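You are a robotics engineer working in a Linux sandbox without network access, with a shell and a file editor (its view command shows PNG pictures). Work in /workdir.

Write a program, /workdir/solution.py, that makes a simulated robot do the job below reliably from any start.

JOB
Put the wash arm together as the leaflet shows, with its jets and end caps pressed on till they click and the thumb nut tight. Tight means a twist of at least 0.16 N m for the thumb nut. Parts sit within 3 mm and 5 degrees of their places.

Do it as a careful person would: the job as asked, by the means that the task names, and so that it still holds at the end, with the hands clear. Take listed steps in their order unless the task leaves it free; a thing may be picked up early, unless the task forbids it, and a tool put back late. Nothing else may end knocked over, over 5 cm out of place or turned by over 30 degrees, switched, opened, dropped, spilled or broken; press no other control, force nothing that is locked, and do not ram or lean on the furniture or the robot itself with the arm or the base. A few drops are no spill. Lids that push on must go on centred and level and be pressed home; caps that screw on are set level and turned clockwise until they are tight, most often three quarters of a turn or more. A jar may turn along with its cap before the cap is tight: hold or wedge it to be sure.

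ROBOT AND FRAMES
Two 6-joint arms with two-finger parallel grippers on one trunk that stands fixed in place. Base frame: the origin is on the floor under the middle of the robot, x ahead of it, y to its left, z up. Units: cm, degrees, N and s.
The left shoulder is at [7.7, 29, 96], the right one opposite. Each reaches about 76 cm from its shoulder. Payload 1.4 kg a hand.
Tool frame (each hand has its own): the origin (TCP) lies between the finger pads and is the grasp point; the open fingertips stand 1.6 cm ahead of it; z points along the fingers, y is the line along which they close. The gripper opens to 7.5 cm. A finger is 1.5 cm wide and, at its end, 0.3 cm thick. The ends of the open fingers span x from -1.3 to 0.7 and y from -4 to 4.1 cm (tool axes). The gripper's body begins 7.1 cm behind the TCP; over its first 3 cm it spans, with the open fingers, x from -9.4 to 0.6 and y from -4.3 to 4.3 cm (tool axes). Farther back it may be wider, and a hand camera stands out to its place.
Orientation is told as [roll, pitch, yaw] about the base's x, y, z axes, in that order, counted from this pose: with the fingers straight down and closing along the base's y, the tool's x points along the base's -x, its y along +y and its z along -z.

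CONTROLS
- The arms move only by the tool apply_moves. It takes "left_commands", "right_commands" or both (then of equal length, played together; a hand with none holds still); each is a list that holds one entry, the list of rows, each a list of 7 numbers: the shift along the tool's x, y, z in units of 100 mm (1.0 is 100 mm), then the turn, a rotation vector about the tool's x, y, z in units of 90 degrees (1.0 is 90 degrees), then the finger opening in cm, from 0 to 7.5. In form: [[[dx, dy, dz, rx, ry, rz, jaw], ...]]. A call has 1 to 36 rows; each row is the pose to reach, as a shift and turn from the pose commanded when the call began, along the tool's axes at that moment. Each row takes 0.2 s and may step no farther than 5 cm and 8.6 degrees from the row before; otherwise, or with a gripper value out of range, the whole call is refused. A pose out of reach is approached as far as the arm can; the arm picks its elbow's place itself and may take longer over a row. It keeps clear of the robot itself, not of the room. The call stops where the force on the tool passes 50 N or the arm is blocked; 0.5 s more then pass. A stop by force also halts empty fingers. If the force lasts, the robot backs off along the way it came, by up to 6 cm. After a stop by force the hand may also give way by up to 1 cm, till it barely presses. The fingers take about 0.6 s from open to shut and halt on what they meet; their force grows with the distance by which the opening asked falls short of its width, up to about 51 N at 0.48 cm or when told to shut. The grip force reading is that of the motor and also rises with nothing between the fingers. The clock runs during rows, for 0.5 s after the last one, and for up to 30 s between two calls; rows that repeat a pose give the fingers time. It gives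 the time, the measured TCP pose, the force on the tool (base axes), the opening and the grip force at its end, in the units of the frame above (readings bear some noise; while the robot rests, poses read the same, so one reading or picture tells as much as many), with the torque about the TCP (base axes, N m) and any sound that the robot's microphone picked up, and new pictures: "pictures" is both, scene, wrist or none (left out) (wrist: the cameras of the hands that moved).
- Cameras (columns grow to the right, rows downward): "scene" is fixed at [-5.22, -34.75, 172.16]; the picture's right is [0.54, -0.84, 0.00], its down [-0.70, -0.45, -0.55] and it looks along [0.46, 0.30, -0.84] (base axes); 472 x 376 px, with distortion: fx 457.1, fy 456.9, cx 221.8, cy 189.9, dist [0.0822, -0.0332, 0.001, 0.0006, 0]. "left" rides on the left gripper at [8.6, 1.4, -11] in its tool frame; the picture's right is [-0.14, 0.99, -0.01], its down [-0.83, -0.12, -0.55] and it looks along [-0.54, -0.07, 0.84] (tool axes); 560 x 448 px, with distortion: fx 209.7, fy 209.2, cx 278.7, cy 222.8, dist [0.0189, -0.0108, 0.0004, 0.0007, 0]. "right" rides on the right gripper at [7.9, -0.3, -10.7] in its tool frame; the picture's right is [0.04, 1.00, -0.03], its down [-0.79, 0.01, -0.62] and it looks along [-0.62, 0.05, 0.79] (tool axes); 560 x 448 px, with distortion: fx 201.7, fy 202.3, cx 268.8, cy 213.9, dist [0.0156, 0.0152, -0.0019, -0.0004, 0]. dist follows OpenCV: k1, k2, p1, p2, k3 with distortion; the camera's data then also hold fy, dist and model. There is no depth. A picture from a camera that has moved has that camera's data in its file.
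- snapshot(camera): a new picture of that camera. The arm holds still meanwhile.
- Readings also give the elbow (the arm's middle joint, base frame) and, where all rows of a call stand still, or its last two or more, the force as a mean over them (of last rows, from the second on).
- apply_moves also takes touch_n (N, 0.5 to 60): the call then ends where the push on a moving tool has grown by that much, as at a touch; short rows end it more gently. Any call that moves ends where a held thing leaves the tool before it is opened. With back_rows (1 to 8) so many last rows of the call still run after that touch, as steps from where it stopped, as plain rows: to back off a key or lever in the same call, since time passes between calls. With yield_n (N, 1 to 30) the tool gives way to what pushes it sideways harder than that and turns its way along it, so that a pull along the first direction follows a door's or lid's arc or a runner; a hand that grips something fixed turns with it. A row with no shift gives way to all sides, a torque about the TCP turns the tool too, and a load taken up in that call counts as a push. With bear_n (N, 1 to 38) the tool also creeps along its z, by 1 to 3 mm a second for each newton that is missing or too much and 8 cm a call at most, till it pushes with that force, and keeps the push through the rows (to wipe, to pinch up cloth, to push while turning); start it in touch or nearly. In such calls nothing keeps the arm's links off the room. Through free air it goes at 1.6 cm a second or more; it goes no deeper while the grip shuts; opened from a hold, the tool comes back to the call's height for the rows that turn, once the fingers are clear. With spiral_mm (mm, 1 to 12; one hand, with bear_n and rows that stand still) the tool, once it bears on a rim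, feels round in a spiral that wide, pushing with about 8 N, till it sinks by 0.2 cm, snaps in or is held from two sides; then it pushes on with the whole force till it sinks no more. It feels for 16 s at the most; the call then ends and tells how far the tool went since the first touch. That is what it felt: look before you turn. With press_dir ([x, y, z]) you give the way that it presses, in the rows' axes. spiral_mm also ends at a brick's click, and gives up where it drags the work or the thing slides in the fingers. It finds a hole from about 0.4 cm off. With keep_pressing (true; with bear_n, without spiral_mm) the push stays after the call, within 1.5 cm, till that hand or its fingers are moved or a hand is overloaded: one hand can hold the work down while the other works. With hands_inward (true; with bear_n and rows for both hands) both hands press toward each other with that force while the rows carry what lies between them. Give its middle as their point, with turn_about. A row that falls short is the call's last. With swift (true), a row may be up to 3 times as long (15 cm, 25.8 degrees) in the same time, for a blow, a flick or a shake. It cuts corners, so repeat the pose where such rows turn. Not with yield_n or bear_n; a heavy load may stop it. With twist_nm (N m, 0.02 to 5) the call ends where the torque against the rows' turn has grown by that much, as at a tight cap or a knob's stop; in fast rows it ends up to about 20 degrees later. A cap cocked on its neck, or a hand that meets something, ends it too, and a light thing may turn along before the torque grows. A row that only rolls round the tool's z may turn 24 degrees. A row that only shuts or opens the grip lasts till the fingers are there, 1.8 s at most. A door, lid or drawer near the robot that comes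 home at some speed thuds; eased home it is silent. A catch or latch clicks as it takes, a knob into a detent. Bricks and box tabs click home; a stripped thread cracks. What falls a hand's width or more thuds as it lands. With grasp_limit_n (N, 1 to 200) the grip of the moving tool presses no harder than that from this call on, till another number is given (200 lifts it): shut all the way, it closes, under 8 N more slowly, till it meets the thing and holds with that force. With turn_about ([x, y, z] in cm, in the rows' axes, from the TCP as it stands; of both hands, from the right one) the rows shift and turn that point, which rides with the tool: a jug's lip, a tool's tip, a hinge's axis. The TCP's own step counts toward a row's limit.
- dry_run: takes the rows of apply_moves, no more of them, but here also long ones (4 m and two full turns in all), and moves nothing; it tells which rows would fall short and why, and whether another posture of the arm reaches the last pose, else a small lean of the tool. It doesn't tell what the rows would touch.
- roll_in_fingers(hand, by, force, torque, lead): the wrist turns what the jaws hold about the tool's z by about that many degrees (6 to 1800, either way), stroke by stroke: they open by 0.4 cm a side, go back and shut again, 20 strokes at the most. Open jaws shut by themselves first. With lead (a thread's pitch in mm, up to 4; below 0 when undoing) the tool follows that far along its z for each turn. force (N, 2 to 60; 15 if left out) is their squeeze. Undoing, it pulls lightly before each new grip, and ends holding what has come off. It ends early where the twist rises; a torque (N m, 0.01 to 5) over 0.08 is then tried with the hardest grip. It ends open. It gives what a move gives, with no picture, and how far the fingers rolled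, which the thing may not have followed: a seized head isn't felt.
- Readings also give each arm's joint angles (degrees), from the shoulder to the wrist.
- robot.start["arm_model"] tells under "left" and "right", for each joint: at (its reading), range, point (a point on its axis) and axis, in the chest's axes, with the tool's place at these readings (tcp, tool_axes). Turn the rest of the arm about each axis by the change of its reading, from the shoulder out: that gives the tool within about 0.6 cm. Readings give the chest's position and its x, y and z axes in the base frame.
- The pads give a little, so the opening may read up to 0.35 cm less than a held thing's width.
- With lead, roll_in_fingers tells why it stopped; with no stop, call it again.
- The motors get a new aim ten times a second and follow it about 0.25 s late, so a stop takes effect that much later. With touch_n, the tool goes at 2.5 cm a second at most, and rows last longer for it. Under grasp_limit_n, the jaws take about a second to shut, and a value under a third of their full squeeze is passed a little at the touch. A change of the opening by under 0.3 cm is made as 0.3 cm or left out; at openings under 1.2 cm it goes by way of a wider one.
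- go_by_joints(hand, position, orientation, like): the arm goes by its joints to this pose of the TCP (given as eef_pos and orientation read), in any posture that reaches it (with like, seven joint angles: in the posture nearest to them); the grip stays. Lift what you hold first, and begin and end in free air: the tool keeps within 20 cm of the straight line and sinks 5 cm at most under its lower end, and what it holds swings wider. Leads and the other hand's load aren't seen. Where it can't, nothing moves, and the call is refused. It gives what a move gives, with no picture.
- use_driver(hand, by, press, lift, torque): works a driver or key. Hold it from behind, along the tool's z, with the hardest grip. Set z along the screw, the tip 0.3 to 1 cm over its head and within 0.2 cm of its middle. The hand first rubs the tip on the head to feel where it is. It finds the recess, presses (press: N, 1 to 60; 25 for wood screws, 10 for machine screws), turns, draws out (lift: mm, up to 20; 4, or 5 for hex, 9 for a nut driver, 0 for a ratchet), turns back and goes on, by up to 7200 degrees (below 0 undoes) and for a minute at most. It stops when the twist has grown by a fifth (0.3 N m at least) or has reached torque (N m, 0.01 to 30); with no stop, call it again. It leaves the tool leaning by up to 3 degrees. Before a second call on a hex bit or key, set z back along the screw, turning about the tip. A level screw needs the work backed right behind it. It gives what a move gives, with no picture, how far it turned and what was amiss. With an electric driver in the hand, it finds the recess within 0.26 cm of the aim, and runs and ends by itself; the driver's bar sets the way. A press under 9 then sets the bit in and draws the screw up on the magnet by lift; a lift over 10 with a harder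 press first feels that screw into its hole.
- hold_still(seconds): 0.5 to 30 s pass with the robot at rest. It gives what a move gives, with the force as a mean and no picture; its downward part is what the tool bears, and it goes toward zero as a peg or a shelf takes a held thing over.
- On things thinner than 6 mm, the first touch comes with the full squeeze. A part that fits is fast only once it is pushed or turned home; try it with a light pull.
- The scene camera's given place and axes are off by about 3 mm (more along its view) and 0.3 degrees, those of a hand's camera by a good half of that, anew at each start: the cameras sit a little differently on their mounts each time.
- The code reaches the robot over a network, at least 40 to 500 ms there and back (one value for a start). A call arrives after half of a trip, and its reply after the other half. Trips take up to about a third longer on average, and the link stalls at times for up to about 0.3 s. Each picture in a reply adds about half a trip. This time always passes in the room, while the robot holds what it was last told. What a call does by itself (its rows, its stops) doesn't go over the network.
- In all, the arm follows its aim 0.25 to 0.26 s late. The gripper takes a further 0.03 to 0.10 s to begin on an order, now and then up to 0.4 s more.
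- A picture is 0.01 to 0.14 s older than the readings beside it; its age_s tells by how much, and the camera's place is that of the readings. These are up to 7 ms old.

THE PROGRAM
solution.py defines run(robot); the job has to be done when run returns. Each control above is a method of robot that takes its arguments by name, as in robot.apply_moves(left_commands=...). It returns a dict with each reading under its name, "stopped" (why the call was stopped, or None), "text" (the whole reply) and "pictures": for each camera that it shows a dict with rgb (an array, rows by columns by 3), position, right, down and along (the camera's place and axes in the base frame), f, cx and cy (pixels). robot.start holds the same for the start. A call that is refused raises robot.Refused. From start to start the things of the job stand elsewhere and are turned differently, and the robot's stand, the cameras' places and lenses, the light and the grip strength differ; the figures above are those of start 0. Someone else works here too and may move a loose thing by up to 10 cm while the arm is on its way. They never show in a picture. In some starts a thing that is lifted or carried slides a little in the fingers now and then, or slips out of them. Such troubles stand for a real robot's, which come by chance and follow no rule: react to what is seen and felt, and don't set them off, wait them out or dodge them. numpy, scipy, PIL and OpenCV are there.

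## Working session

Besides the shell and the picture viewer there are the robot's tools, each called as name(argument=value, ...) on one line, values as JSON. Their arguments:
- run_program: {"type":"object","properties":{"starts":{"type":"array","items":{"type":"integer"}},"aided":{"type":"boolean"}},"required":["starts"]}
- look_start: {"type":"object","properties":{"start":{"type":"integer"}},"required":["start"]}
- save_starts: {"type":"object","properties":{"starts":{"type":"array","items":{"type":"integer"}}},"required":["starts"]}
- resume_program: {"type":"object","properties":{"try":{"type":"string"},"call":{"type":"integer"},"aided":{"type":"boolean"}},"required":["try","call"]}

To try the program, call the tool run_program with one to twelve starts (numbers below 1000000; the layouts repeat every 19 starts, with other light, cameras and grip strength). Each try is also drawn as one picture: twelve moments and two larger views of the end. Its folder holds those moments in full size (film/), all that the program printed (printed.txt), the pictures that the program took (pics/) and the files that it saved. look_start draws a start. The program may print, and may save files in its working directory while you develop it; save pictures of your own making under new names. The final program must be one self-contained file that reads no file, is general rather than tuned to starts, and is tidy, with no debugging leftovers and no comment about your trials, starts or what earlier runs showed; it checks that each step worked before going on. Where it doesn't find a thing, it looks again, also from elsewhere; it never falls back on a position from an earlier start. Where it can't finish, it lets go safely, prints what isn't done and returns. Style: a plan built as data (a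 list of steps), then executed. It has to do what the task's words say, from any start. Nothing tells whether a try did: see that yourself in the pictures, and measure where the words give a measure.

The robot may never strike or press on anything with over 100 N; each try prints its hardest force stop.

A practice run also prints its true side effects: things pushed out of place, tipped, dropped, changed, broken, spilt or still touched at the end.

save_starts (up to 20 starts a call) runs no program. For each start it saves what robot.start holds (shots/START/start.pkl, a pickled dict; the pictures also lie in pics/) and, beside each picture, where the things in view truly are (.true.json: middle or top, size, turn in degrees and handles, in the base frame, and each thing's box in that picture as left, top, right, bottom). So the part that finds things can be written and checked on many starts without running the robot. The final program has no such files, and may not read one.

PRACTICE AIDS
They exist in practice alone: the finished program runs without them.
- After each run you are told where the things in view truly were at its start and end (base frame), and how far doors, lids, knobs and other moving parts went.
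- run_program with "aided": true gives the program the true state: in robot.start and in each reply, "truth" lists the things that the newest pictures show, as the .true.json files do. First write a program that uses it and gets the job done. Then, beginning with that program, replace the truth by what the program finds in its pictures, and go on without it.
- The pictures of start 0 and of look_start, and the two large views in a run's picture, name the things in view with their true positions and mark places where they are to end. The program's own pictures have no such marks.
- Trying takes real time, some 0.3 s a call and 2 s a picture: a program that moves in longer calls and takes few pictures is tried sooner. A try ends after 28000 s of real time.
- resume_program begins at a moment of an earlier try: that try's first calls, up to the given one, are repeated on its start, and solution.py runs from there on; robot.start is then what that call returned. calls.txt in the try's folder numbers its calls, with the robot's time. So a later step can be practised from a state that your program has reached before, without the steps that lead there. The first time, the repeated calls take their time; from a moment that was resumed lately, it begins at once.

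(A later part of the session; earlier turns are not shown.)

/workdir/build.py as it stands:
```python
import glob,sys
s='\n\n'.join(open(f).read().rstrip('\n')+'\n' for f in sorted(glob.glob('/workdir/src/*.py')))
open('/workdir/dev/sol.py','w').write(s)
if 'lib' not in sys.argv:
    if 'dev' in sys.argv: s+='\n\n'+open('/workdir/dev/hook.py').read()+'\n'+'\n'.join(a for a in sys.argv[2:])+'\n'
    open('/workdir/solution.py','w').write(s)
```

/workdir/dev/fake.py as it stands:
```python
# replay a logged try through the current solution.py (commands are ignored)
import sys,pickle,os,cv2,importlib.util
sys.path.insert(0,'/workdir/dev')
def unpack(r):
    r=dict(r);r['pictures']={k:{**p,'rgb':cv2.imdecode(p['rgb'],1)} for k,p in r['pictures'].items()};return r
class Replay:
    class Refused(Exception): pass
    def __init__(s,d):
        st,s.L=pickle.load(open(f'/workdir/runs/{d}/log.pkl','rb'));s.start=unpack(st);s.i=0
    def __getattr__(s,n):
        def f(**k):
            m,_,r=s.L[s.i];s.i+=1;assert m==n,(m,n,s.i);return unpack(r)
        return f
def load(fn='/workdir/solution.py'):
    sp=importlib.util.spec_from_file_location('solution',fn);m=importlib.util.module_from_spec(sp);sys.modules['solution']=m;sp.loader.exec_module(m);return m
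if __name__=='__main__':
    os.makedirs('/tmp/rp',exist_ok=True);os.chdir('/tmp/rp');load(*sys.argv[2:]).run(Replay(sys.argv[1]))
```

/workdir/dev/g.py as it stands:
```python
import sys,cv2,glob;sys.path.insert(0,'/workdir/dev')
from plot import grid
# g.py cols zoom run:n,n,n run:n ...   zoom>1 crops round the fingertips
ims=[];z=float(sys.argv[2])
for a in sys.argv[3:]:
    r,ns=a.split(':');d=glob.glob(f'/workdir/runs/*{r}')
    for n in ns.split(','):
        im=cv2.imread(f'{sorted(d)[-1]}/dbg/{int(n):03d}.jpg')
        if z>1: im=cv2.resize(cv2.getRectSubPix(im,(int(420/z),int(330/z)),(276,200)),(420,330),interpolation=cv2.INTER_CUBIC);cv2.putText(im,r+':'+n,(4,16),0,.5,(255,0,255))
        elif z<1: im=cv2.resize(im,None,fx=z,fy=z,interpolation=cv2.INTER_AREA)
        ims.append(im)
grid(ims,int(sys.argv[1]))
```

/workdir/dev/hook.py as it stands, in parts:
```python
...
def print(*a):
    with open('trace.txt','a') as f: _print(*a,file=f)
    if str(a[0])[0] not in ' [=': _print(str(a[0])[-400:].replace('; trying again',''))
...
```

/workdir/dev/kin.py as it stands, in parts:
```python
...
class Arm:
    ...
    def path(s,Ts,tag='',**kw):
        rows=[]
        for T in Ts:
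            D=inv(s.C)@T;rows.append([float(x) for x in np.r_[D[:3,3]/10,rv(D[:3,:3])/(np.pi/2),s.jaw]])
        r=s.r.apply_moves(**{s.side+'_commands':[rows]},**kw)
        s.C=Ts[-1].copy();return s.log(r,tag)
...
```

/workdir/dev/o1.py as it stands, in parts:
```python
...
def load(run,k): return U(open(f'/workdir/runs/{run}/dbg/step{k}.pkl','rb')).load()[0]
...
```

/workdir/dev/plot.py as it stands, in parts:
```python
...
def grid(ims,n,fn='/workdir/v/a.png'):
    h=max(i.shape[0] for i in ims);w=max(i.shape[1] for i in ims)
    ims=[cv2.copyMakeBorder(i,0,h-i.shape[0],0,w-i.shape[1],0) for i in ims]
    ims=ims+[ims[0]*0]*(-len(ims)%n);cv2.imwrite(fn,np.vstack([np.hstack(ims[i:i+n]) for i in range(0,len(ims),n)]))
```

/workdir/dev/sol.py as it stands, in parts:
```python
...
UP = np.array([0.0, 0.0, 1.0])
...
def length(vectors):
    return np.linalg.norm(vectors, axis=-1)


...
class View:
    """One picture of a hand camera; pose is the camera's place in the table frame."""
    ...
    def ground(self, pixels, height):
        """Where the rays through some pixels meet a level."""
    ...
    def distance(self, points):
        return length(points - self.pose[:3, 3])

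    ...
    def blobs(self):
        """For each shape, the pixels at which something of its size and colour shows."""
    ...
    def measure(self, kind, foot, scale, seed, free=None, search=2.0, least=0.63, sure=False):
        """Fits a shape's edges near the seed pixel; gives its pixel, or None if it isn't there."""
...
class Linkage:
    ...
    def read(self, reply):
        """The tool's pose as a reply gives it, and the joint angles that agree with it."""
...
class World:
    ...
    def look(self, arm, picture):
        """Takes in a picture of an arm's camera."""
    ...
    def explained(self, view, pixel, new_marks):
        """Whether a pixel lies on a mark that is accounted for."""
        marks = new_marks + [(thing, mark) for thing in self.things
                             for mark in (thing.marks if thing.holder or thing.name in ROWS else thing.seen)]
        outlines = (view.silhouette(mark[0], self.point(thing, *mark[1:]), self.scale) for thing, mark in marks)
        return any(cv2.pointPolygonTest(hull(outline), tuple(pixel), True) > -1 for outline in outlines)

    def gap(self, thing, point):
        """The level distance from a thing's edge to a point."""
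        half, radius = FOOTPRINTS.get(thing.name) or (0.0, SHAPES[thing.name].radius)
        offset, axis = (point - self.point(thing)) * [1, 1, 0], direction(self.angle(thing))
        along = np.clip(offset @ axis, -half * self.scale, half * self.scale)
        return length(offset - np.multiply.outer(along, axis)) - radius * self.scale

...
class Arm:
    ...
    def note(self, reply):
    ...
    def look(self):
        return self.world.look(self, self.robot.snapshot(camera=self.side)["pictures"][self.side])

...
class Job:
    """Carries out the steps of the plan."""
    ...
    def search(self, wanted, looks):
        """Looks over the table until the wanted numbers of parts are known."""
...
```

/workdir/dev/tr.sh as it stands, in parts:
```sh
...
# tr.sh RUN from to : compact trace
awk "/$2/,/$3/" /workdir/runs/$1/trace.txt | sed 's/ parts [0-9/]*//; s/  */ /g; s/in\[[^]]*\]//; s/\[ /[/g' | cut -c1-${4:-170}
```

run_program(starts=[39,40])

```text
start 39: the program ran to its end; ended at 1693 s after 686 calls; force stops 0; side effects: none; picture: runs/024_start39/film.png
truly, at the start (base frame, cm): wash arm middle [47.3, 18.6, 77.6], turned -74.0 degrees; bearing sleeve middle [29.2, 42.9, 74.9], turned -100.0 degrees; rinse arm middle [41.3, 50.1, 74.8], turned 103.0 degrees; thrust ring middle [59.2, -8.1, 74.5], turned -14.0 degrees; wash jet middle [52.5, -14.8, 74.7], turned -28.0 degrees; wash jet middle [40.8, -15.0, 74.7], turned -163.0 degrees; wash jet middle [45.6, -11.1, 74.7], turned -131.0 degrees; wash jet middle [52.0, -7.0, 74.7], turned 170.0 degrees; wash jet middle [53.9, -12.0, 74.7], turned -163.0 degrees; wash jet middle [57.7, -13.3, 74.7], turned -116.0 degrees; wide jet middle [41.5, -18.0, 74.7], turned 63.0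 degrees; wide jet middle [39.3, -6.2, 74.7], turned 128.0 degrees; end cap middle [47.5, -8.1, 74.6], turned -150.0 degrees; end cap middle [38.6, 43.6, 74.6], turned -91.0 degrees; thumb nut middle [47.1, 45.4, 74.7], turned 37.0 degrees; jet tray middle [50.5, -11.2, 74.1], turned -80.0 degrees
truly, at the end (base frame, cm): wash arm middle [51.0, 18.7, 77.6], turned 93.0 degrees; bearing sleeve middle [51.0, 18.7, 76.9], turned -7.0 degrees; rinse arm middle [51.0, 18.7, 78.7], turned -86.0 degrees; thrust ring middle [51.0, 18.7, 79.6], turned -146.0 degrees; wash jet middle [50.7, 23.2, 76.0], turned -137.0 degrees; wash jet middle [51.2, 14.2, 76.0], turned 61.0 degrees; wash jet middle [51.4, 11.8, 76.0], turned 91.0 degrees; wash jet middle [50.6, 25.6, 76.0], turned 51.0 degrees; wash jet middle [51.5, 9.4, 76.0], turned 87.0 degrees; wash jet middle [50.5, 28.0, 76.0], turned 126.0 degrees; wide jet middle [51.7, 7.0, 76.0], turned -40.0 degrees; wide jet middle [50.3, 30.5, 76.0], turned 0.0 degrees; end cap middle [50.2, 33.3, 75.9], turned 12.0 degrees; end cap middle [51.8, 4.2, 75.9], turned 72.0 degrees; thumb nut middle [51.0, 18.7, 81.0], turned -69.0 degrees; rinse arm tray middle [40.2, 48.2, 74.1], turned -83.0 degrees

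start 40: the program ran to its end; ended at 1855 s after 681 calls; force stops 0; side effects: none; picture: runs/024_start40/film.png
truly, at the start (base frame, cm): wash arm middle [50.8, 5.1, 79.2], turned 124.0 degrees; bearing sleeve middle [59.9, 34.8, 76.2], turned 95.0 degrees; rinse arm middle [59.3, 42.8, 76.1], turned 100.0 degrees; thrust ring middle [54.0, -25.9, 75.7], turned 128.0 degrees; wash jet middle [39.1, -18.1, 76.1], turned 53.0 degrees; wash jet middle [49.6, -27.2, 76.1], turned -10.0 degrees; wash jet middle [44.2, -20.1, 76.1], turned -132.0 degrees; wash jet middle [50.9, -17.0, 76.1], turned -40.0 degrees; wash jet middle [50.2, -21.3, 76.1], turned 17.0 degrees; wash jet middle [53.6, -32.1, 76.1], turned 76.0 degrees; wide jet middle [36.5, -21.2, 76.1], turned -154.0 degrees; wide jet middle [37.4, -24.6, 76.1], turned -97.0 degrees; end cap middle [42.7, -15.7, 75.9], turned -27.0 degrees; end cap middle [50.4, 36.8, 75.9], turned 47.0 degrees; thumb nut middle [69.6, 36.0, 76.0], turned 68.0 degrees; jet tray middle [46.5, -22.6, 75.4], turned -100.0 degrees
truly, at the end (base frame, cm): wash arm middle [51.0, 4.7, 79.2], turned 121.0 degrees; bearing sleeve middle [51.0, 4.7, 78.5], turned 88.0 degrees; rinse arm middle [51.1, 4.8, 80.4], turned 121.0 degrees; thrust ring middle [51.0, 4.7, 81.5], turned 158.0 degrees; wash jet middle [48.5, 8.9, 77.5], turned 73.0 degrees; wash jet middle [55.0, -1.7, 77.5], turned 15.0 degrees; wash jet middle [47.1, 11.2, 77.5], turned -119.0 degrees; wash jet middle [45.7, 13.5, 77.5], turned 49.0 degrees; wash jet middle [53.6, 0.5, 77.5], turned 36.0 degrees; wash jet middle [56.4, -4.0, 77.5], turned 106.0 degrees; wide jet middle [44.3, 15.8, 77.5], turned -63.0 degrees; wide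 jet middle [57.8, -6.3, 77.5], turned -69.0 degrees; end cap middle [59.4, -8.9, 77.4], turned -13.0 degrees; end cap middle [42.7, 18.4, 77.4], turned 62.0 degrees; thumb nut middle [51.0, 4.7, 83.0], turned -65.0 degrees; jet tray middle [46.5, -22.6, 75.4], turned -100.0 degrees
```

View /workdir/runs/024_start39/film.png

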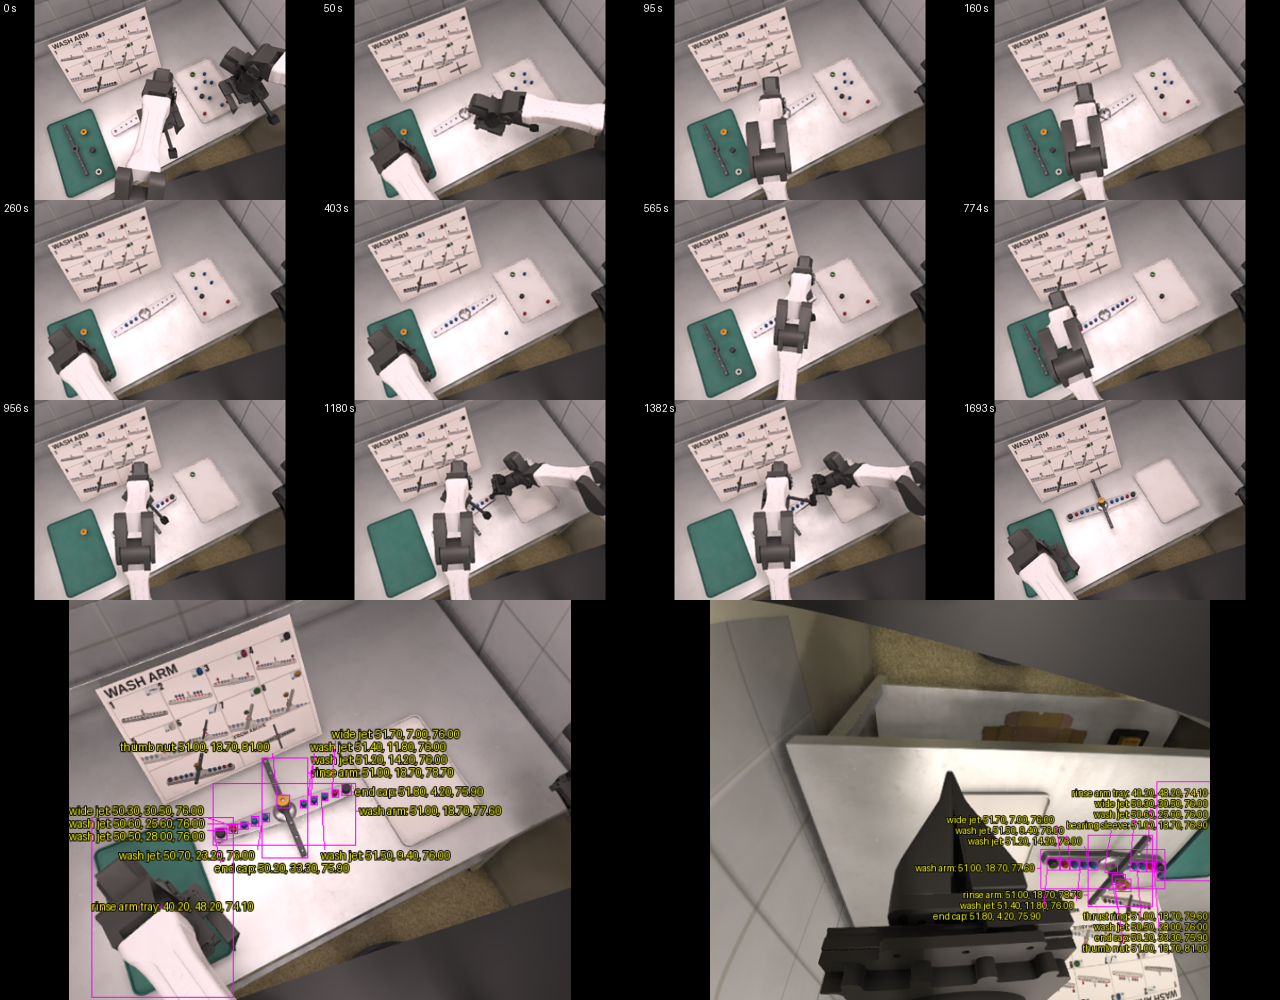

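```bash
cd /workdir; cat runs/024_start39/printed.txt runs/024_start40/printed.txt; ls runs/024_start39 runs/024_start39/film; ls runs/024_start39/pics | wc -l; tail -5 runs/024_start39/calls.txt | cut -c1-300
```

```text
runs/024_start39:
calls.txt
film
film.png
pics
printed.txt
solution.py

runs/024_start39/film:
00_0s.png
01_50s.png
02_95s.png
03_160s.png
04_260s.png
05_403s.png
06_565s.png
07_774s.png
08_956s.png
09_1180s.png
10_1382s.png
11_1693s.png
504
682 1680.5 s apply_moves
683 1682.8 s apply_moves
684 1687.4 s apply_moves
685 1689.4 s apply_moves
686 1693.0 s apply_moves
```

```bash
cd /workdir && python3 dev/g.py 2 1 023_start30:160,164 && cat dev/rp.py && grep -n "look_at" runs/023_start30/trace.txt | cut -c1-110 | head -30
```

```text
# perception-only replay of logged runs: rp.py [-v] RUN...
from fake import *
from sol import *
np.set_printoptions(suppress=True,linewidth=200,precision=2)
def replay(d,verbose,stop=None):
    R=Replay(d);J=Job(R);W=J.world;n=0;os.makedirs('/workdir/runs/999_rp/dbg',exist_ok=True);errs=[];tot=np.zeros(4,int)
    def look(A,r):
        nonlocal n;n+=1;pic=r['pictures'][A.side]
        if n==stop: raise StopIteration(J,A,r)
        v=W.look(A,pic);im=pic['rgb'][...,::-1].copy()
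        for t in W.things:
            for m in t.marks:
                c=(0,255,0) if m in t.seen else (0,0,255) if m in t.missed else (0,255,255)
                cv2.circle(im,tuple(np.int32(np.clip(v.project(W.centre(t,m)),-99,999)*8)),10,c,-1,cv2.LINE_AA,3)
        cv2.imwrite(f'/workdir/runs/999_rp/dbg/{n:03d}.jpg',im);w=J.wash_arm;o=[t for t in W.things if t is not w]
        s=f'#{n} {A.side[0]} {A.pad().round(1)} parts {sum(len(t.seen) for t in o)}/{sum(len(t.missed) for t in o)} of {len(o)}';tw=[t for t in r.get('truth',[]) if t['name']=='wash arm']
        if w:
            s+=f' wash {len(w.seen)}/{len(w.missed)}';tot[:]+=[len(w.seen),len(w.missed),sum(len(t.seen) for t in o),sum(len(t.missed) for t in o)]
            if tw: e=W.point(w)[:2]-tw[0]['centre'][:2];errs.append(length(e));s+=f" err{e} z{W.state['table'][0]-tw[0]['foot_top_z'][0]:.2f} s{W.scale/tw[0]['size'][0]*35:.3f}"
        if verbose: print(s+' SURPRISE'*W.surprised)
        W.surprised=False
    n=2
    for name,k,r in R.L:
        r=unpack(r);A=J.left if 'left_commands' in k or 'left' in (k.get('hand'),k.get('camera')) else J.right
        if name!='snapshot': A.note({**r,'stopped':None,'text':''})
        if name=='apply_moves': A.jaw=k[A.side+'_commands'][0][-1][6]
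        if A.load and (A.jaw>0 or A.width<.5):
            p=A.load;W.detach(p);w=J.wash_arm
            if W.gap(w,W.point(p))<0:
                m=min(w.marks,key=lambda m:length(W.point(w,m[1])-W.point(p)))
                if length((W.point(w,m[1])-W.point(p))[:2])<.5: w.marks=[x for x in w.marks if x!=m]+[(p.name,m[1],DECK)]
                W.remove(p);J.shake_up(A)
            else: W.state.loosen(p,[.1,.1,.3,0]);p.level=None
        if name=='snapshot' and A.jaw==0 and A.width>1 and not A.load:
            p=min((t for t in W.things if t is not J.wash_arm),key=lambda t:length(W.point(t)-A.pad()));W.state.loosen(p,[.15,.15,0,.02]);look(A,r)
            if p in W.things: W.attach(p,A)
        elif r['pictures']:
            if A.load and A.reply[A.side+'_force'][2]>3: J.shake_up(A)
            look(A,r)
    print(d,'pics',n,'wash err med %.2f max %.2f'%(np.median(errs or [0]),max(errs or [0])),tot,'things',len(W.things),flush=True)
if __name__=='__main__':
    for d in sys.argv[1:]:
        if d!='-v': replay(d,'-v' in sys.argv)
5:  #3 c6 l look_at.travel pad[35.51 17.71 16.36] w0.00 wash 9/0 parts 5/0
6:  #4 c7 l look_at.travel pad[45.63  3.92 16.56] w0.00 wash 10/0 parts 3/0
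7:  #5 c8 l look_at.travel pad[34.12 30.86 16.9 ] w0.00 wash 1/0 parts 7/0
8:  #6 c9 l look_at.travel pad[42.1  34.55 16.97] w0.00 wash 3/0 parts 6/1
9:  #7 c10 l look_at.travel pad[34.83 19.14 16.72] w0.00 wash 5/0 parts 5/0
10:  #8 c12 r look_at.travel pad[ 31.81 -20.98  16.56] w0.00 wash 1/0 parts 8/0
11:  #9 c13 r look_at.travel pad[ 42.14 -24.83  16.91] w0.00 wash 3/0 parts 9/0
12:  #10 c14 r look_at.travel pad[35.51 -9.33 17.21] w0.00 wash 6/0 parts 7/0
13:  #11 c15 r look_at.travel pad[ 34.   -30.77  16.93] w0.00 wash 1/0 parts 8/0
14:  #12 c16 r look_at.travel pad[ 30.94 -18.48  16.86] w0.00 wash 2/0 parts 9/0
15:  #13 c17 r look_at.travel pad[ 49.05 -16.65  17.09] w0.00 wash 6/0 parts 6/0
16:  #14 c18 r look_at.travel pad[45.56 -2.8  17.16] w0.00 wash 7/0 parts 5/0
17:  #15 c19 r look_at.travel pad[33.33  1.71 16.67] w0.00 wash 6/1 parts 2/0
18:  #16 c21 l look_at.travel pad[32.17 41.11 17.34] w0.00 wash 1/0 parts 7/1
19:  #17 c22 l look_at.travel pad[33.83 33.48 16.97] w0.00 wash 1/0 parts 9/0
20:  #18 c23 l look_at.travel pad[49.07 27.18 17.2 ] w0.00 wash 5/0 parts 4/1
21:  #19 c24 l look_at.travel pad[47.23 11.09 17.31] w0.00 wash 10/0 parts 3/1
22:  #20 c25 l look_at.travel pad[33.45  8.01 16.7 ] w0.00 wash 9/0 parts 4/0
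79:  #58 c114 r look_at.travel pad[ 33.71 -27.83  16.35] w0.00 wash 2/0 parts 7/0
228:  #159 c335 r look_at.travel pad[ 32.84 -20.55  17.1 ] w0.00 wash 7/0 parts 0/0
229:  #160 c336 r look_at.travel pad[ 41.9  -25.26  17.06] w0.00 wash 6/2 parts 0/0
230:  #161 c337 r look_at.travel pad[35.05 -9.39 17.06] w0.00 wash 9/0 parts 0/0
231:  #162 c338 r look_at.travel pad[ 34.13 -31.25  16.91] w0.00 wash 5/0 parts 0/0
232:  #163 c339 r look_at.travel pad[ 31.08 -18.21  16.93] w0.00 wash 7/0 parts 0/0
233:  #164 c340 r look_at.travel pad[ 48.65 -16.98  17.35] w0.00 wash 7/3 parts 1/0
234:  #165 c341 r look_at.travel pad[45.5  -2.67 17.22] w0.00 wash 10/0 parts 3/0
235:  #166 c342 r look_at.travel pad[33.    1.63 16.66] w0.00 wash 9/0 parts 1/0
236:  #167 c344 l look_at.travel pad[34.03 31.18 17.44] w0.00 wash 7/0 parts 5/1
237:  #168 c345 l look_at.travel pad[41.86 34.37 17.14] w0.00 wash 5/0 parts 6/1
238:  #169 c346 l look_at.travel pad[34.72 19.17 16.87] w0.00 wash 9/0 parts 4/0
```

View /workdir/v/a.png

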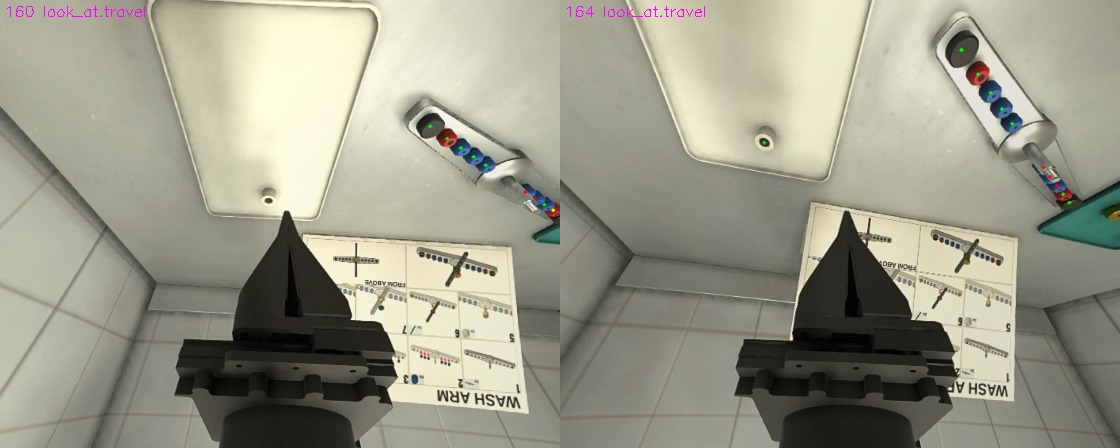

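```bash
cd /workdir && cat dev/fake.py && cat > dev/p1.py <<'E'
# sleeve candidates in the survey looks
from fake import *
from sol import *
import sol
np.set_printoptions(suppress=True,linewidth=200,precision=2)
last={}
fe=View.fit_edges
def fe2(s,*a,**k):
    r=fe(s,*a,**k);last['r']=r;return r
View.fit_edges=fe2
out=[]
for d in sys.argv[1:]:
    R=Replay(d);J=Job(R);W=J.world;n=2;T={t['name']:t for t in R.start.get('truth',[])}
    for name,k,r in R.L:
        for t in r.get('truth',[]): T.setdefault(t['name'],t)
    S=np.array(T['bearing sleeve']['centre']);tr=[];fa=[]
    for name,k,r in R.L:
        r=unpack(r);A=J.left if 'left_commands' in k or 'left' in (k.get('hand'),k.get('camera')) else J.right
        if name!='snapshot': A.note({**r,'stopped':None,'text':''})
        if r['pictures']:
            if A.width>1: break
            n+=1;v=W.look(A,r['pictures'][A.side]);b=v.blobs()['bearing sleeve'];hit=False
            for t in r['truth']:
                if t['name']=='bearing sleeve': S=np.array(t['centre'])
            for i,(seed,c) in enumerate(zip(b,v.ground(b,2.4))):
                foot=c-2*UP
                if v.distance(foot)>45 or any(t.name!='bearing sleeve' and W.gap(t,foot)<.96 for t in W.things): continue
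                last['r']=None;p=v.measure('bearing sleeve',foot,W.scale,seed,least=0.3)
                if length((c-S)[:2])<2.5 and not hit:
                    hit=True;tr.append(f"{v.distance(foot):.0f}:"+(f"{last['r'][2]:.2f}"+('' if p is not None else 'x' if np.abs(last['r'][1]).max()<1.3 else 'g') if last['r'] else '-'))
                elif p is not None and not W.explained(v,p,[]) and last['r'][2]>.5: fa.append(round(last['r'][2],2))
    print(d,'TRUE',*tr,'FALSE',*sorted(fa)[::-1][:6],flush=True)
E
python3 build.py lib; cd dev; (python3 p1.py 023_start{12,20,21,22,27,30,33,38} > /tmp/a.txt & python3 p1.py 021_start{4,5,6,7,9,10,13,15,16,17,18} > /tmp/b.txt; wait); cat /tmp/a.txt /tmp/b.txt
```

```text
# replay a logged try through the current solution.py (commands are ignored)
import sys,pickle,os,cv2,importlib.util
sys.path.insert(0,'/workdir/dev')
def unpack(r):
    r=dict(r);r['pictures']={k:{**p,'rgb':cv2.imdecode(p['rgb'],1)} for k,p in r['pictures'].items()};return r
class Replay:
    class Refused(Exception): pass
    def __init__(s,d):
        st,s.L=pickle.load(open(f'/workdir/runs/{d}/log.pkl','rb'));s.start=unpack(st);s.i=0
    def __getattr__(s,n):
        def f(**k):
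            m,_,r=s.L[s.i];s.i+=1;assert m==n,(m,n,s.i);return unpack(r)
        return f
def load(fn='/workdir/solution.py'):
    sp=importlib.util.spec_from_file_location('solution',fn);m=importlib.util.module_from_spec(sp);sys.modules['solution']=m;sp.loader.exec_module(m);return m
if __name__=='__main__':
    os.makedirs('/tmp/rp',exist_ok=True);os.chdir('/tmp/rp');load(*sys.argv[2:]).run(Replay(sys.argv[1]))
023_start12 TRUE 43:0.78 FALSE 0.56 0.56 0.54
023_start20 TRUE 27:0.95 28:0.96 FALSE 0.71 0.52 0.52 0.51
023_start21 TRUE 35:0.98 41:0.97 32:0.96 37:0.94 FALSE 0.53
023_start22 TRUE 27:0.96 28:0.95 30:0.97 FALSE 0.58 0.57 0.57 0.51 0.51 0.5
023_start27 TRUE 35:0.93 30:0.91 30:0.96 FALSE
023_start30 TRUE 43:0.51g 36:0.45 40:0.69 43:0.68g 44:0.49g 32:0.96 35:0.79 FALSE 0.62 0.56 0.53 0.53 0.51
023_start33 TRUE 37:0.97 36:0.98 30:0.97 34:0.95 FALSE 0.57
023_start38 TRUE 37:0.96 32:0.96 27:0.97 32:0.96 FALSE 0.6 0.54
021_start4 TRUE 42:0.69 40:0.79 32:0.79 29:0.75 29:0.94 FALSE 0.59
021_start5 TRUE 42:0.70 43:0.68 36:0.81 30:0.97 FALSE 0.52
021_start6 TRUE 27:0.95 FALSE 0.64 0.51 0.51
021_start7 TRUE 45:0.42x 32:0.95 32:0.95 FALSE
021_start9 TRUE 29:0.97 31:0.96 FALSE 0.51
021_start10 TRUE 39:0.96 33:0.97 28:0.96 32:0.94 FALSE 0.52
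021_start13 TRUE 36:0.94 32:0.95 27:0.95 32:0.95 FALSE 0.51
021_start15 TRUE 32:0.95 27:0.97 31:0.93 31:0.96 32:0.92 FALSE 0.57
021_start16 TRUE 28:0.96 FALSE
021_start17 TRUE 45:0.58 31:0.84 FALSE 0.62 0.59 0.52
021_start18 TRUE 39:0.51 FALSE 0.6 0.57 0.53 0.52 0.52 0.51
```

```bash
cd /workdir && for r in 021_start12 023_start12 023_start22 023_start27; do echo == $r; grep -n -B4 -A7 "slipped out" runs/$r/trace.txt | sed 's/ parts [0-9/]*//; s/  */ /g; s/in\[[^]]*\]//; s/\[ /[/g; s/rel\[.*TRUE/T/' | cut -c1-150 | head -14; done
```

```text
== 021_start12
== 023_start12
120- #84 c159 r line_up.hover pad[45.86 6.8 3.65] w1.57 wash 8/0 load 1/0  T[-5.67 0.48 3. ] tilt 0
121- #85 c160 r line_up.hover pad[46.01 6.82 3.97] w1.57 wash 8/0 load 1/0  T[-5.63 0.39 3.4 ] tilt 1
122- #86 c161 r line_up.hover pad[46.22 6.94 4.34] w1.57 wash 8/0 load 1/0  T[-5.47 0.23 3.7 ] tilt 1
123- STOP stopped in row 10 (right hand): the held thing left the tool; the commanded pose is now the measured one call 162
124:wash jet: the wash jet slipped out of the fingers
125-[162 425s] recover
126- #87 c167 r recover.rise pad[45.21 6.1 7.77] w1.01 wash 9/0
127-[167 435s] click_on wash jet@-4.8
128- #88 c173 l look_at.travel pad[40.43 9.62 17.27] w0.00 wash 9/1
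129-[173 447s] pick R 18 wash jet[54.6 -14.5 0.4]
130- #89 c175 r pick.travel pad[54.73 -14.24 6.52] w3.11 wash 0/0 off[0.11 0.32 5.14] 1/0
131- #90 c176 r pick.hover pad[54.66 -14.65 3.47] w3.11 wash 0/0 off[0.03 -0.1 2.09] 1/0
== 023_start22
66- #50 c88 l pick.hover pad[33.37 7.66 2.93] w2.86 wash 1/0 off[-0.02 -0.04 2.09] 1/0
67- #51 c89 l pick.hover pad[33.32 7.73 0.9 ] w2.86 wash 1/0 off[-0.07 0.04 0.06] 1/0
68- #52 c91 l pick.look pad[33.33 7.71 0.92] w1.36 wash 1/0 off[-0.07 0.05 0.07] 1/0
69- STOP stopped in row 11 (left hand): the held thing left the tool; the commanded pose is now the measured one call 93
70:wash jet: the wash jet slipped out of the fingers
71-[93 226s] recover
72- #53 c98 l recover.rise pad[36.16 24.77 12.35] w1.00 wash 7/0 TILT wash jet [43.5, 29.0, 74.4] 180
73-[98 235s] click_on wash jet@10.0
74- #54 c101 l look_at.travel pad[34.25 31.85 16.83] w0.00 wash 6/0 TILT wash jet [43.5, 29.0, 74.4] 180
75-[101 240s] pick R 14 wash jet[42.4 -15.9 0.4]
76- #55 c105 r pick.travel pad[42.41 -15.61 6.22] w2.88 wash 1/0 off[-0. 0.34 4.98] 1/0 TILT wash jet [43.5, 29.0, 74.4] 180
77- #56 c106 r pick.hover pad[42.54 -16.12 3.15] w2.88 wash 1/0 off[0.12 -0.18 1.91] 1/0 TILT wash jet [43.5, 29.0, 74.4] 180
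== 023_start27
95- #69 c132 l pick.hover pad[43.25 -0.03 1.01] w3.06 wash 2/0 off[0.03 -0.07 0.06] 1/0
96- #70 c134 l pick.look pad[43.26 -0.03 1.01] w1.57 wash 1/0 off[0.05 -0.04 0.06] 1/0
97- HEARD thud call 136
98- STOP stopped in row 10 (left hand): the held thing left the tool; the commanded pose is now the measured one call 136
99:wash jet: the wash jet slipped out of the fingers
100-[136 384s] recover
101- #71 c141 l recover.rise pad[42.87 15.97 14.98] w1.00 wash 6/0 TILT wash jet [50.1, 14.0, 74.3] 90
102-[141 395s] forget
103-[141 395s] survey
104- #72 c144 l look_at.travel pad[36.36 17.59 16.57] w0.00 wash 10/0 TILT wash jet [50.1, 14.0, 74.3] 90
105- #73 c145 l look_at.travel pad[49.39 10.2 18.25] w0.00 wash 10/0 TILT wash jet [50.1, 14.0, 74.3] 90
106- #74 c146 l look_at.travel pad[42.01 32.35 16.7 ] w0.00 wash 3/0 TILT wash jet [50.1, 14.0, 74.3] 90
```

```bash
cd /workdir && for r in 021_start12 023_start12 023_start22 023_start27; do echo == $r; grep -v "^ \|^\[\|^=" runs/$r/trace.txt | cut -c1-100 | head -4;  grep "TILT" runs/$r/trace.txt | sed 's/ wash [0-9].*TILT/ /; s/  */ /g; s/\[ /[/g' | awk '{k=$(NF-3) $(NF-2) $NF; if (k!=p || /pick/) print; p=k}' | cut -c1-100 | head -9; done; sed -n 55,94p runs/023_start27/trace.txt | sed 's/ parts [0-9/]*//; s/  */ /g; s/in\[[^]]*\]//; s/\[ /[/g' | cut -c1-130 | tail -28
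```

```text
== 021_start12
wash jet: the wash jet isn't where it was
wash jet: the wash jet didn't stay on
wash jet: the wash jet doesn't find its seat
wash jet: the wash jet isn't where it was
 #98 c212 r leave.rise pad[43. 0.3 4.92] w2.29 wash jet [38.1, 0.5, 75.4] 180
 #124 c277 l pick.travel pad[37.94 1.02 6.2 ] w3.11 wash jet [38.1, 0.5, 75.4] 180
 #125 c278 l pick.hover pad[37.68 0.6 3.24] w3.11 wash jet [38.1, 0.5, 75.4] 180
 #126 c279 l pick.hover pad[38.17 0.64 1.59] w3.11 wash jet [38.1, 0.5, 75.4] 180
 #127 c280 l pick.hover pad[37.94 0.79 1.17] w3.11 wash jet [38.1, 0.5, 75.4] 180
 #128 c282 l pick.look pad[37.88 0.82 1.17] w1.57 wash jet [38.2, 0.6, 75.4] 180
 #129 c284 l carry_to.travel pad[42.66 0.34 12.1 ] w1.57 wash jet [42.9, 0.1, 86.4] 179
 #130 c286 l line_up.hover pad[43.15 0.69 4.2 ] w1.57 wash jet [43.5, 0.5, 78.5] 180
 #131 c288 l line_up.look pad[43.11 0.6 4.2 ] w1.57 wash jet [43.5, 0.4, 78.5] 180
== 023_start12
wash jet: the wash jet isn't where it was
wash jet: the wash jet isn't where it was
wash jet: the wash jet isn't where it was
wash jet: the wash jet slipped out of the fingers
 #138 c269 l pick.look pad[40.94 5.68 1.4 ] w1.60 wash jet [40.8, 5.4, 75.4] 180
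 #139 c271 l carry_to.travel pad[43.64 0.73 12.64] w1.60 wash jet [43.5, 0.5, 86.6] 180
 #140 c273 l line_up.hover pad[43.75 0.27 4.44] w1.60 wash jet [43.6, 0.1, 78.5] 180
 #141 c277 l line_up.look pad[43.73 0.47 4.35] w1.60 wash jet [43.6, 0.3, 78.4] 180
 #142 c279 l touch_down.bear pad[43.63 0.54 4.14] w1.60 wash jet [43.5, 0.3, 78.2] 179
 #144 c282 l line_up.hover pad[43.72 1.05 4.48] w1.60 wash jet [43.6, 0.8, 78.5] 180
 #145 c290 l line_up.look pad[43.71 1.13 4.43] w1.57 wash jet [43.6, 0.9, 78.5] 179
 #146 c292 l line_up.look pad[43.44 1.41 4.41] w1.57 wash jet [43.3, 1.2, 78.4] 179
 #147 c294 l touch_down.bear pad[43.36 1.48 4.16] w1.57 wash jet [43.2, 1.3, 78.2] 178
== 023_start22
wash jet: the wash jet slipped out of the fingers
wash jet: the wash jet isn't where it was
wash jet: no wash jet was found within reach
wash jet: no wash jet was found within reach
 #53 c98 l recover.rise pad[36.16 24.77 12.35] w1.00 wash jet [43.5, 29.0, 74.4] 180
 #55 c105 r pick.travel pad[42.41 -15.61 6.22] w2.88 wash jet [43.5, 29.0, 74.4] 180
 #56 c106 r pick.hover pad[42.54 -16.12 3.15] w2.88 wash jet [43.5, 29.0, 74.4] 180
 #57 c107 r pick.hover pad[42.33 -15.99 1.19] w2.88 wash jet [43.5, 29.0, 74.4] 180
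 #58 c109 r pick.look pad[42.26 -16.04 1.2 ] w1.36 wash jet [43.5, 29.0, 74.4] 180
 #62 c120 l pick.travel pad[33.26 8.13 5.59] w2.90 wash jet [43.5, 29.0, 74.4] 180
 #63 c121 l pick.hover pad[33.38 7.68 2.79] w2.90 wash jet [43.5, 29.0, 74.4] 180
 #64 c122 l pick.hover pad[33.45 7.64 0.87] w2.90 wash jet [43.5, 29.0, 74.4] 180
 #65 c124 l pick.look pad[33.43 7.63 0.87] w1.36 wash jet [43.5, 29.0, 74.4] 180
== 023_start27
wash jet: the wash jet isn't where it was
wash jet: the wash jet slipped out of the fingers
wash jet: the fingers didn't close on the wash jet
wash jet: the wash jet doesn't find its seat
 #71 c141 l recover.rise pad[42.87 15.97 14.98] w1.00 wash jet [50.1, 14.0, 74.3] 90
 #87 c165 l pick.travel pad[50.36 13.72 6.07] w3.10 wash jet [50.1, 14.0, 74.3] 90
 #88 c166 l pick.hover pad[49.97 14.14 2.85] w3.10 wash jet [50.1, 14.0, 74.3] 90
 #89 c167 l pick.hover pad[49.88 14.1 1.07] w3.10 wash jet [50.1, 14.0, 74.3] 90
 #90 c169 l pick.look pad[49.88 14.09 1.08] w1.56 wash jet [50.1, 14.0, 74.3] 90
 #92 c174 l pick.travel pad[49.61 14.16 6.42] w3.06 wash jet [50.1, 14.0, 74.3] 90
 #93 c175 l pick.hover pad[49.51 14.04 3.13] w3.06 wash jet [50.1, 14.0, 74.3] 90
 #94 c176 l pick.hover pad[49.6 14.05 1.23] w3.06 wash jet [50.1, 14.0, 74.3] 90
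 #95 c178 l pick.look pad[49.61 14.05 1.21] w1.56 wash jet [50.1, 13.9, 74.3] 90
 #52 c97 l line_up.hover pad[59. 13.39 4.74] w1.56 wash 7/0 load 1/0  rel[7.68 -0.35 3.7 ] TRUE[7.71 -0.44 3.7 ] tilt 1
 #53 c98 l line_up.hover pad[58.89 13.5 4.57] w1.56 wash 7/0 load 1/0  rel[7.76 -0.21 3.53] TRUE[7.78 -0.31 3.5 ] tilt 0
 #54 c100 l touch_down.bear pad[58.58 13.68 3.07] w1.56 wash 6/0 load 1/0  rel[7.78 0.06 2.03] TRUE[7.78 0. 2. ] tilt 0
 HEARD snap call 102
[102 284s] leave wash jet@7.4 L
 #55 c106 l leave.rise pad[58.16 13.87 3.94] w2.25 wash 7/0
=== STEP 2 wash jet@10.0 call 106 t 292 scale 1.052
[106 292s] click_on wash jet@10.0
[106 292s] pick R 14 wash jet[43.6 -17.1 0.4]
 #56 c108 r pick.travel pad[43.38 -16.83 6.18] w3.07 wash 2/0 off[-0.2 0.31 4.82] 0/1
wash jet: the wash jet isn't where it was
[108 302s] recover
 #57 c112 r recover.rise pad[43.19 -16.89 9.69] w4.07 wash 2/0
[112 312s] click_on wash jet@10.0
 #58 c113 r look_at.travel pad[38.34 -18.72 16.97] w0.00 wash 2/0
[113 314s] pick R 18 wash jet[52.2 -21.9 0.4]
 #59 c114 r pick.travel pad[51.96 -21.64 6.43] w3.10 wash 2/2 off[-0.3 0.28 5.08] 1/0
 #60 c115 r pick.hover pad[52.17 -22.04 3.37] w3.10 wash 2/0 off[-0.08 -0.12 2.02] 1/0
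 #61 c116 r pick.hover pad[52.39 -22.03 1.17] w3.10 wash 1/0 off[0.13 -0.12 -0.18] 1/0
 #62 c117 r pick.hover pad[52.32 -21.95 1.46] w3.10 wash 1/0 off[0.05 -0.04 0.1 ] 1/0
 #63 c119 r pick.look pad[52.32 -21.95 1.46] w1.57 wash 1/0 off[0.04 0.01 0.11] 1/0
[120 337s] hand_over R 18 L 22
 #64 c121 r hand_over.travel pad[43.37 -2.03 7.54] w1.56 wash 6/0 load 1/0  rel[-11.94 9.7 6.49] TRUE[-11.91 9.8 6.4 ] tilt 1
 #65 c123 r hand_over.hover pad[43.46 0.23 1.7 ] w1.56 wash 3/0 load 1/0  rel[-9.77 10.33 0.65] TRUE[-9.69 10.41 0.6 ] tilt 0
 #66 c128 r hand_over.rise pad[42.8 -0.26 4.64] w4.46 wash 6/0
[128 357s] pick L 22 wash jet[43.2 0. 0. ]
 #67 c130 l pick.travel pad[43.04 0.02 5.89] w3.06 wash 6/0 off[-0.18 -0. 4.94] 1/0
 #68 c131 l pick.hover pad[43.41 0.1 3. ] w3.06 wash 2/0 off[0.19 0.07 2.05] 1/0
```

```bash
cd /workdir && cat > dev/z.py <<'E'
# z.py zoom cols run:n@x,y ... : zoomed raw crops from log pictures (n = trace look number)
import sys,re,pickle,cv2;sys.path.insert(0,'/workdir/dev')
from plot import grid
ims=[];z=float(sys.argv[1]);C={}
for a in sys.argv[3:]:
    r,ns=a.split(':')
    if r not in C: C={r:(pickle.load(open(f'/workdir/runs/{r}/log.pkl','rb'))[1],open(f'/workdir/runs/{r}/trace.txt').read())}
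    L,T=C[r];c0=int(re.search(r'=== STEP \d+ .* call (\d+)',T)[1])
    for n in ns.split('+'):
        n,_,xy=n.partition('@');xy=eval(xy or '276,200');c=int(re.search(rf'#{n} c(\d+)',T)[1])
        im=cv2.imdecode(next(iter(L[c-1-c0][2]['pictures'].values()))['rgb'],1)[...,::-1].copy()
        im=cv2.resize(cv2.getRectSubPix(im,(int(300/z),int(300/z)),xy),(300,300),interpolation=cv2.INTER_CUBIC);cv2.putText(im,r+':'+n,(4,16),0,.5,(255,0,255));ims.append(im)
grid(ims,int(sys.argv[2]))
E
python3 dev/z.py 3 4 021_start12:124@276,170+125+127+128 023_start27:87@276,170+88+89+90+67@276,170+68+69+70
```

```text
(no output)
```

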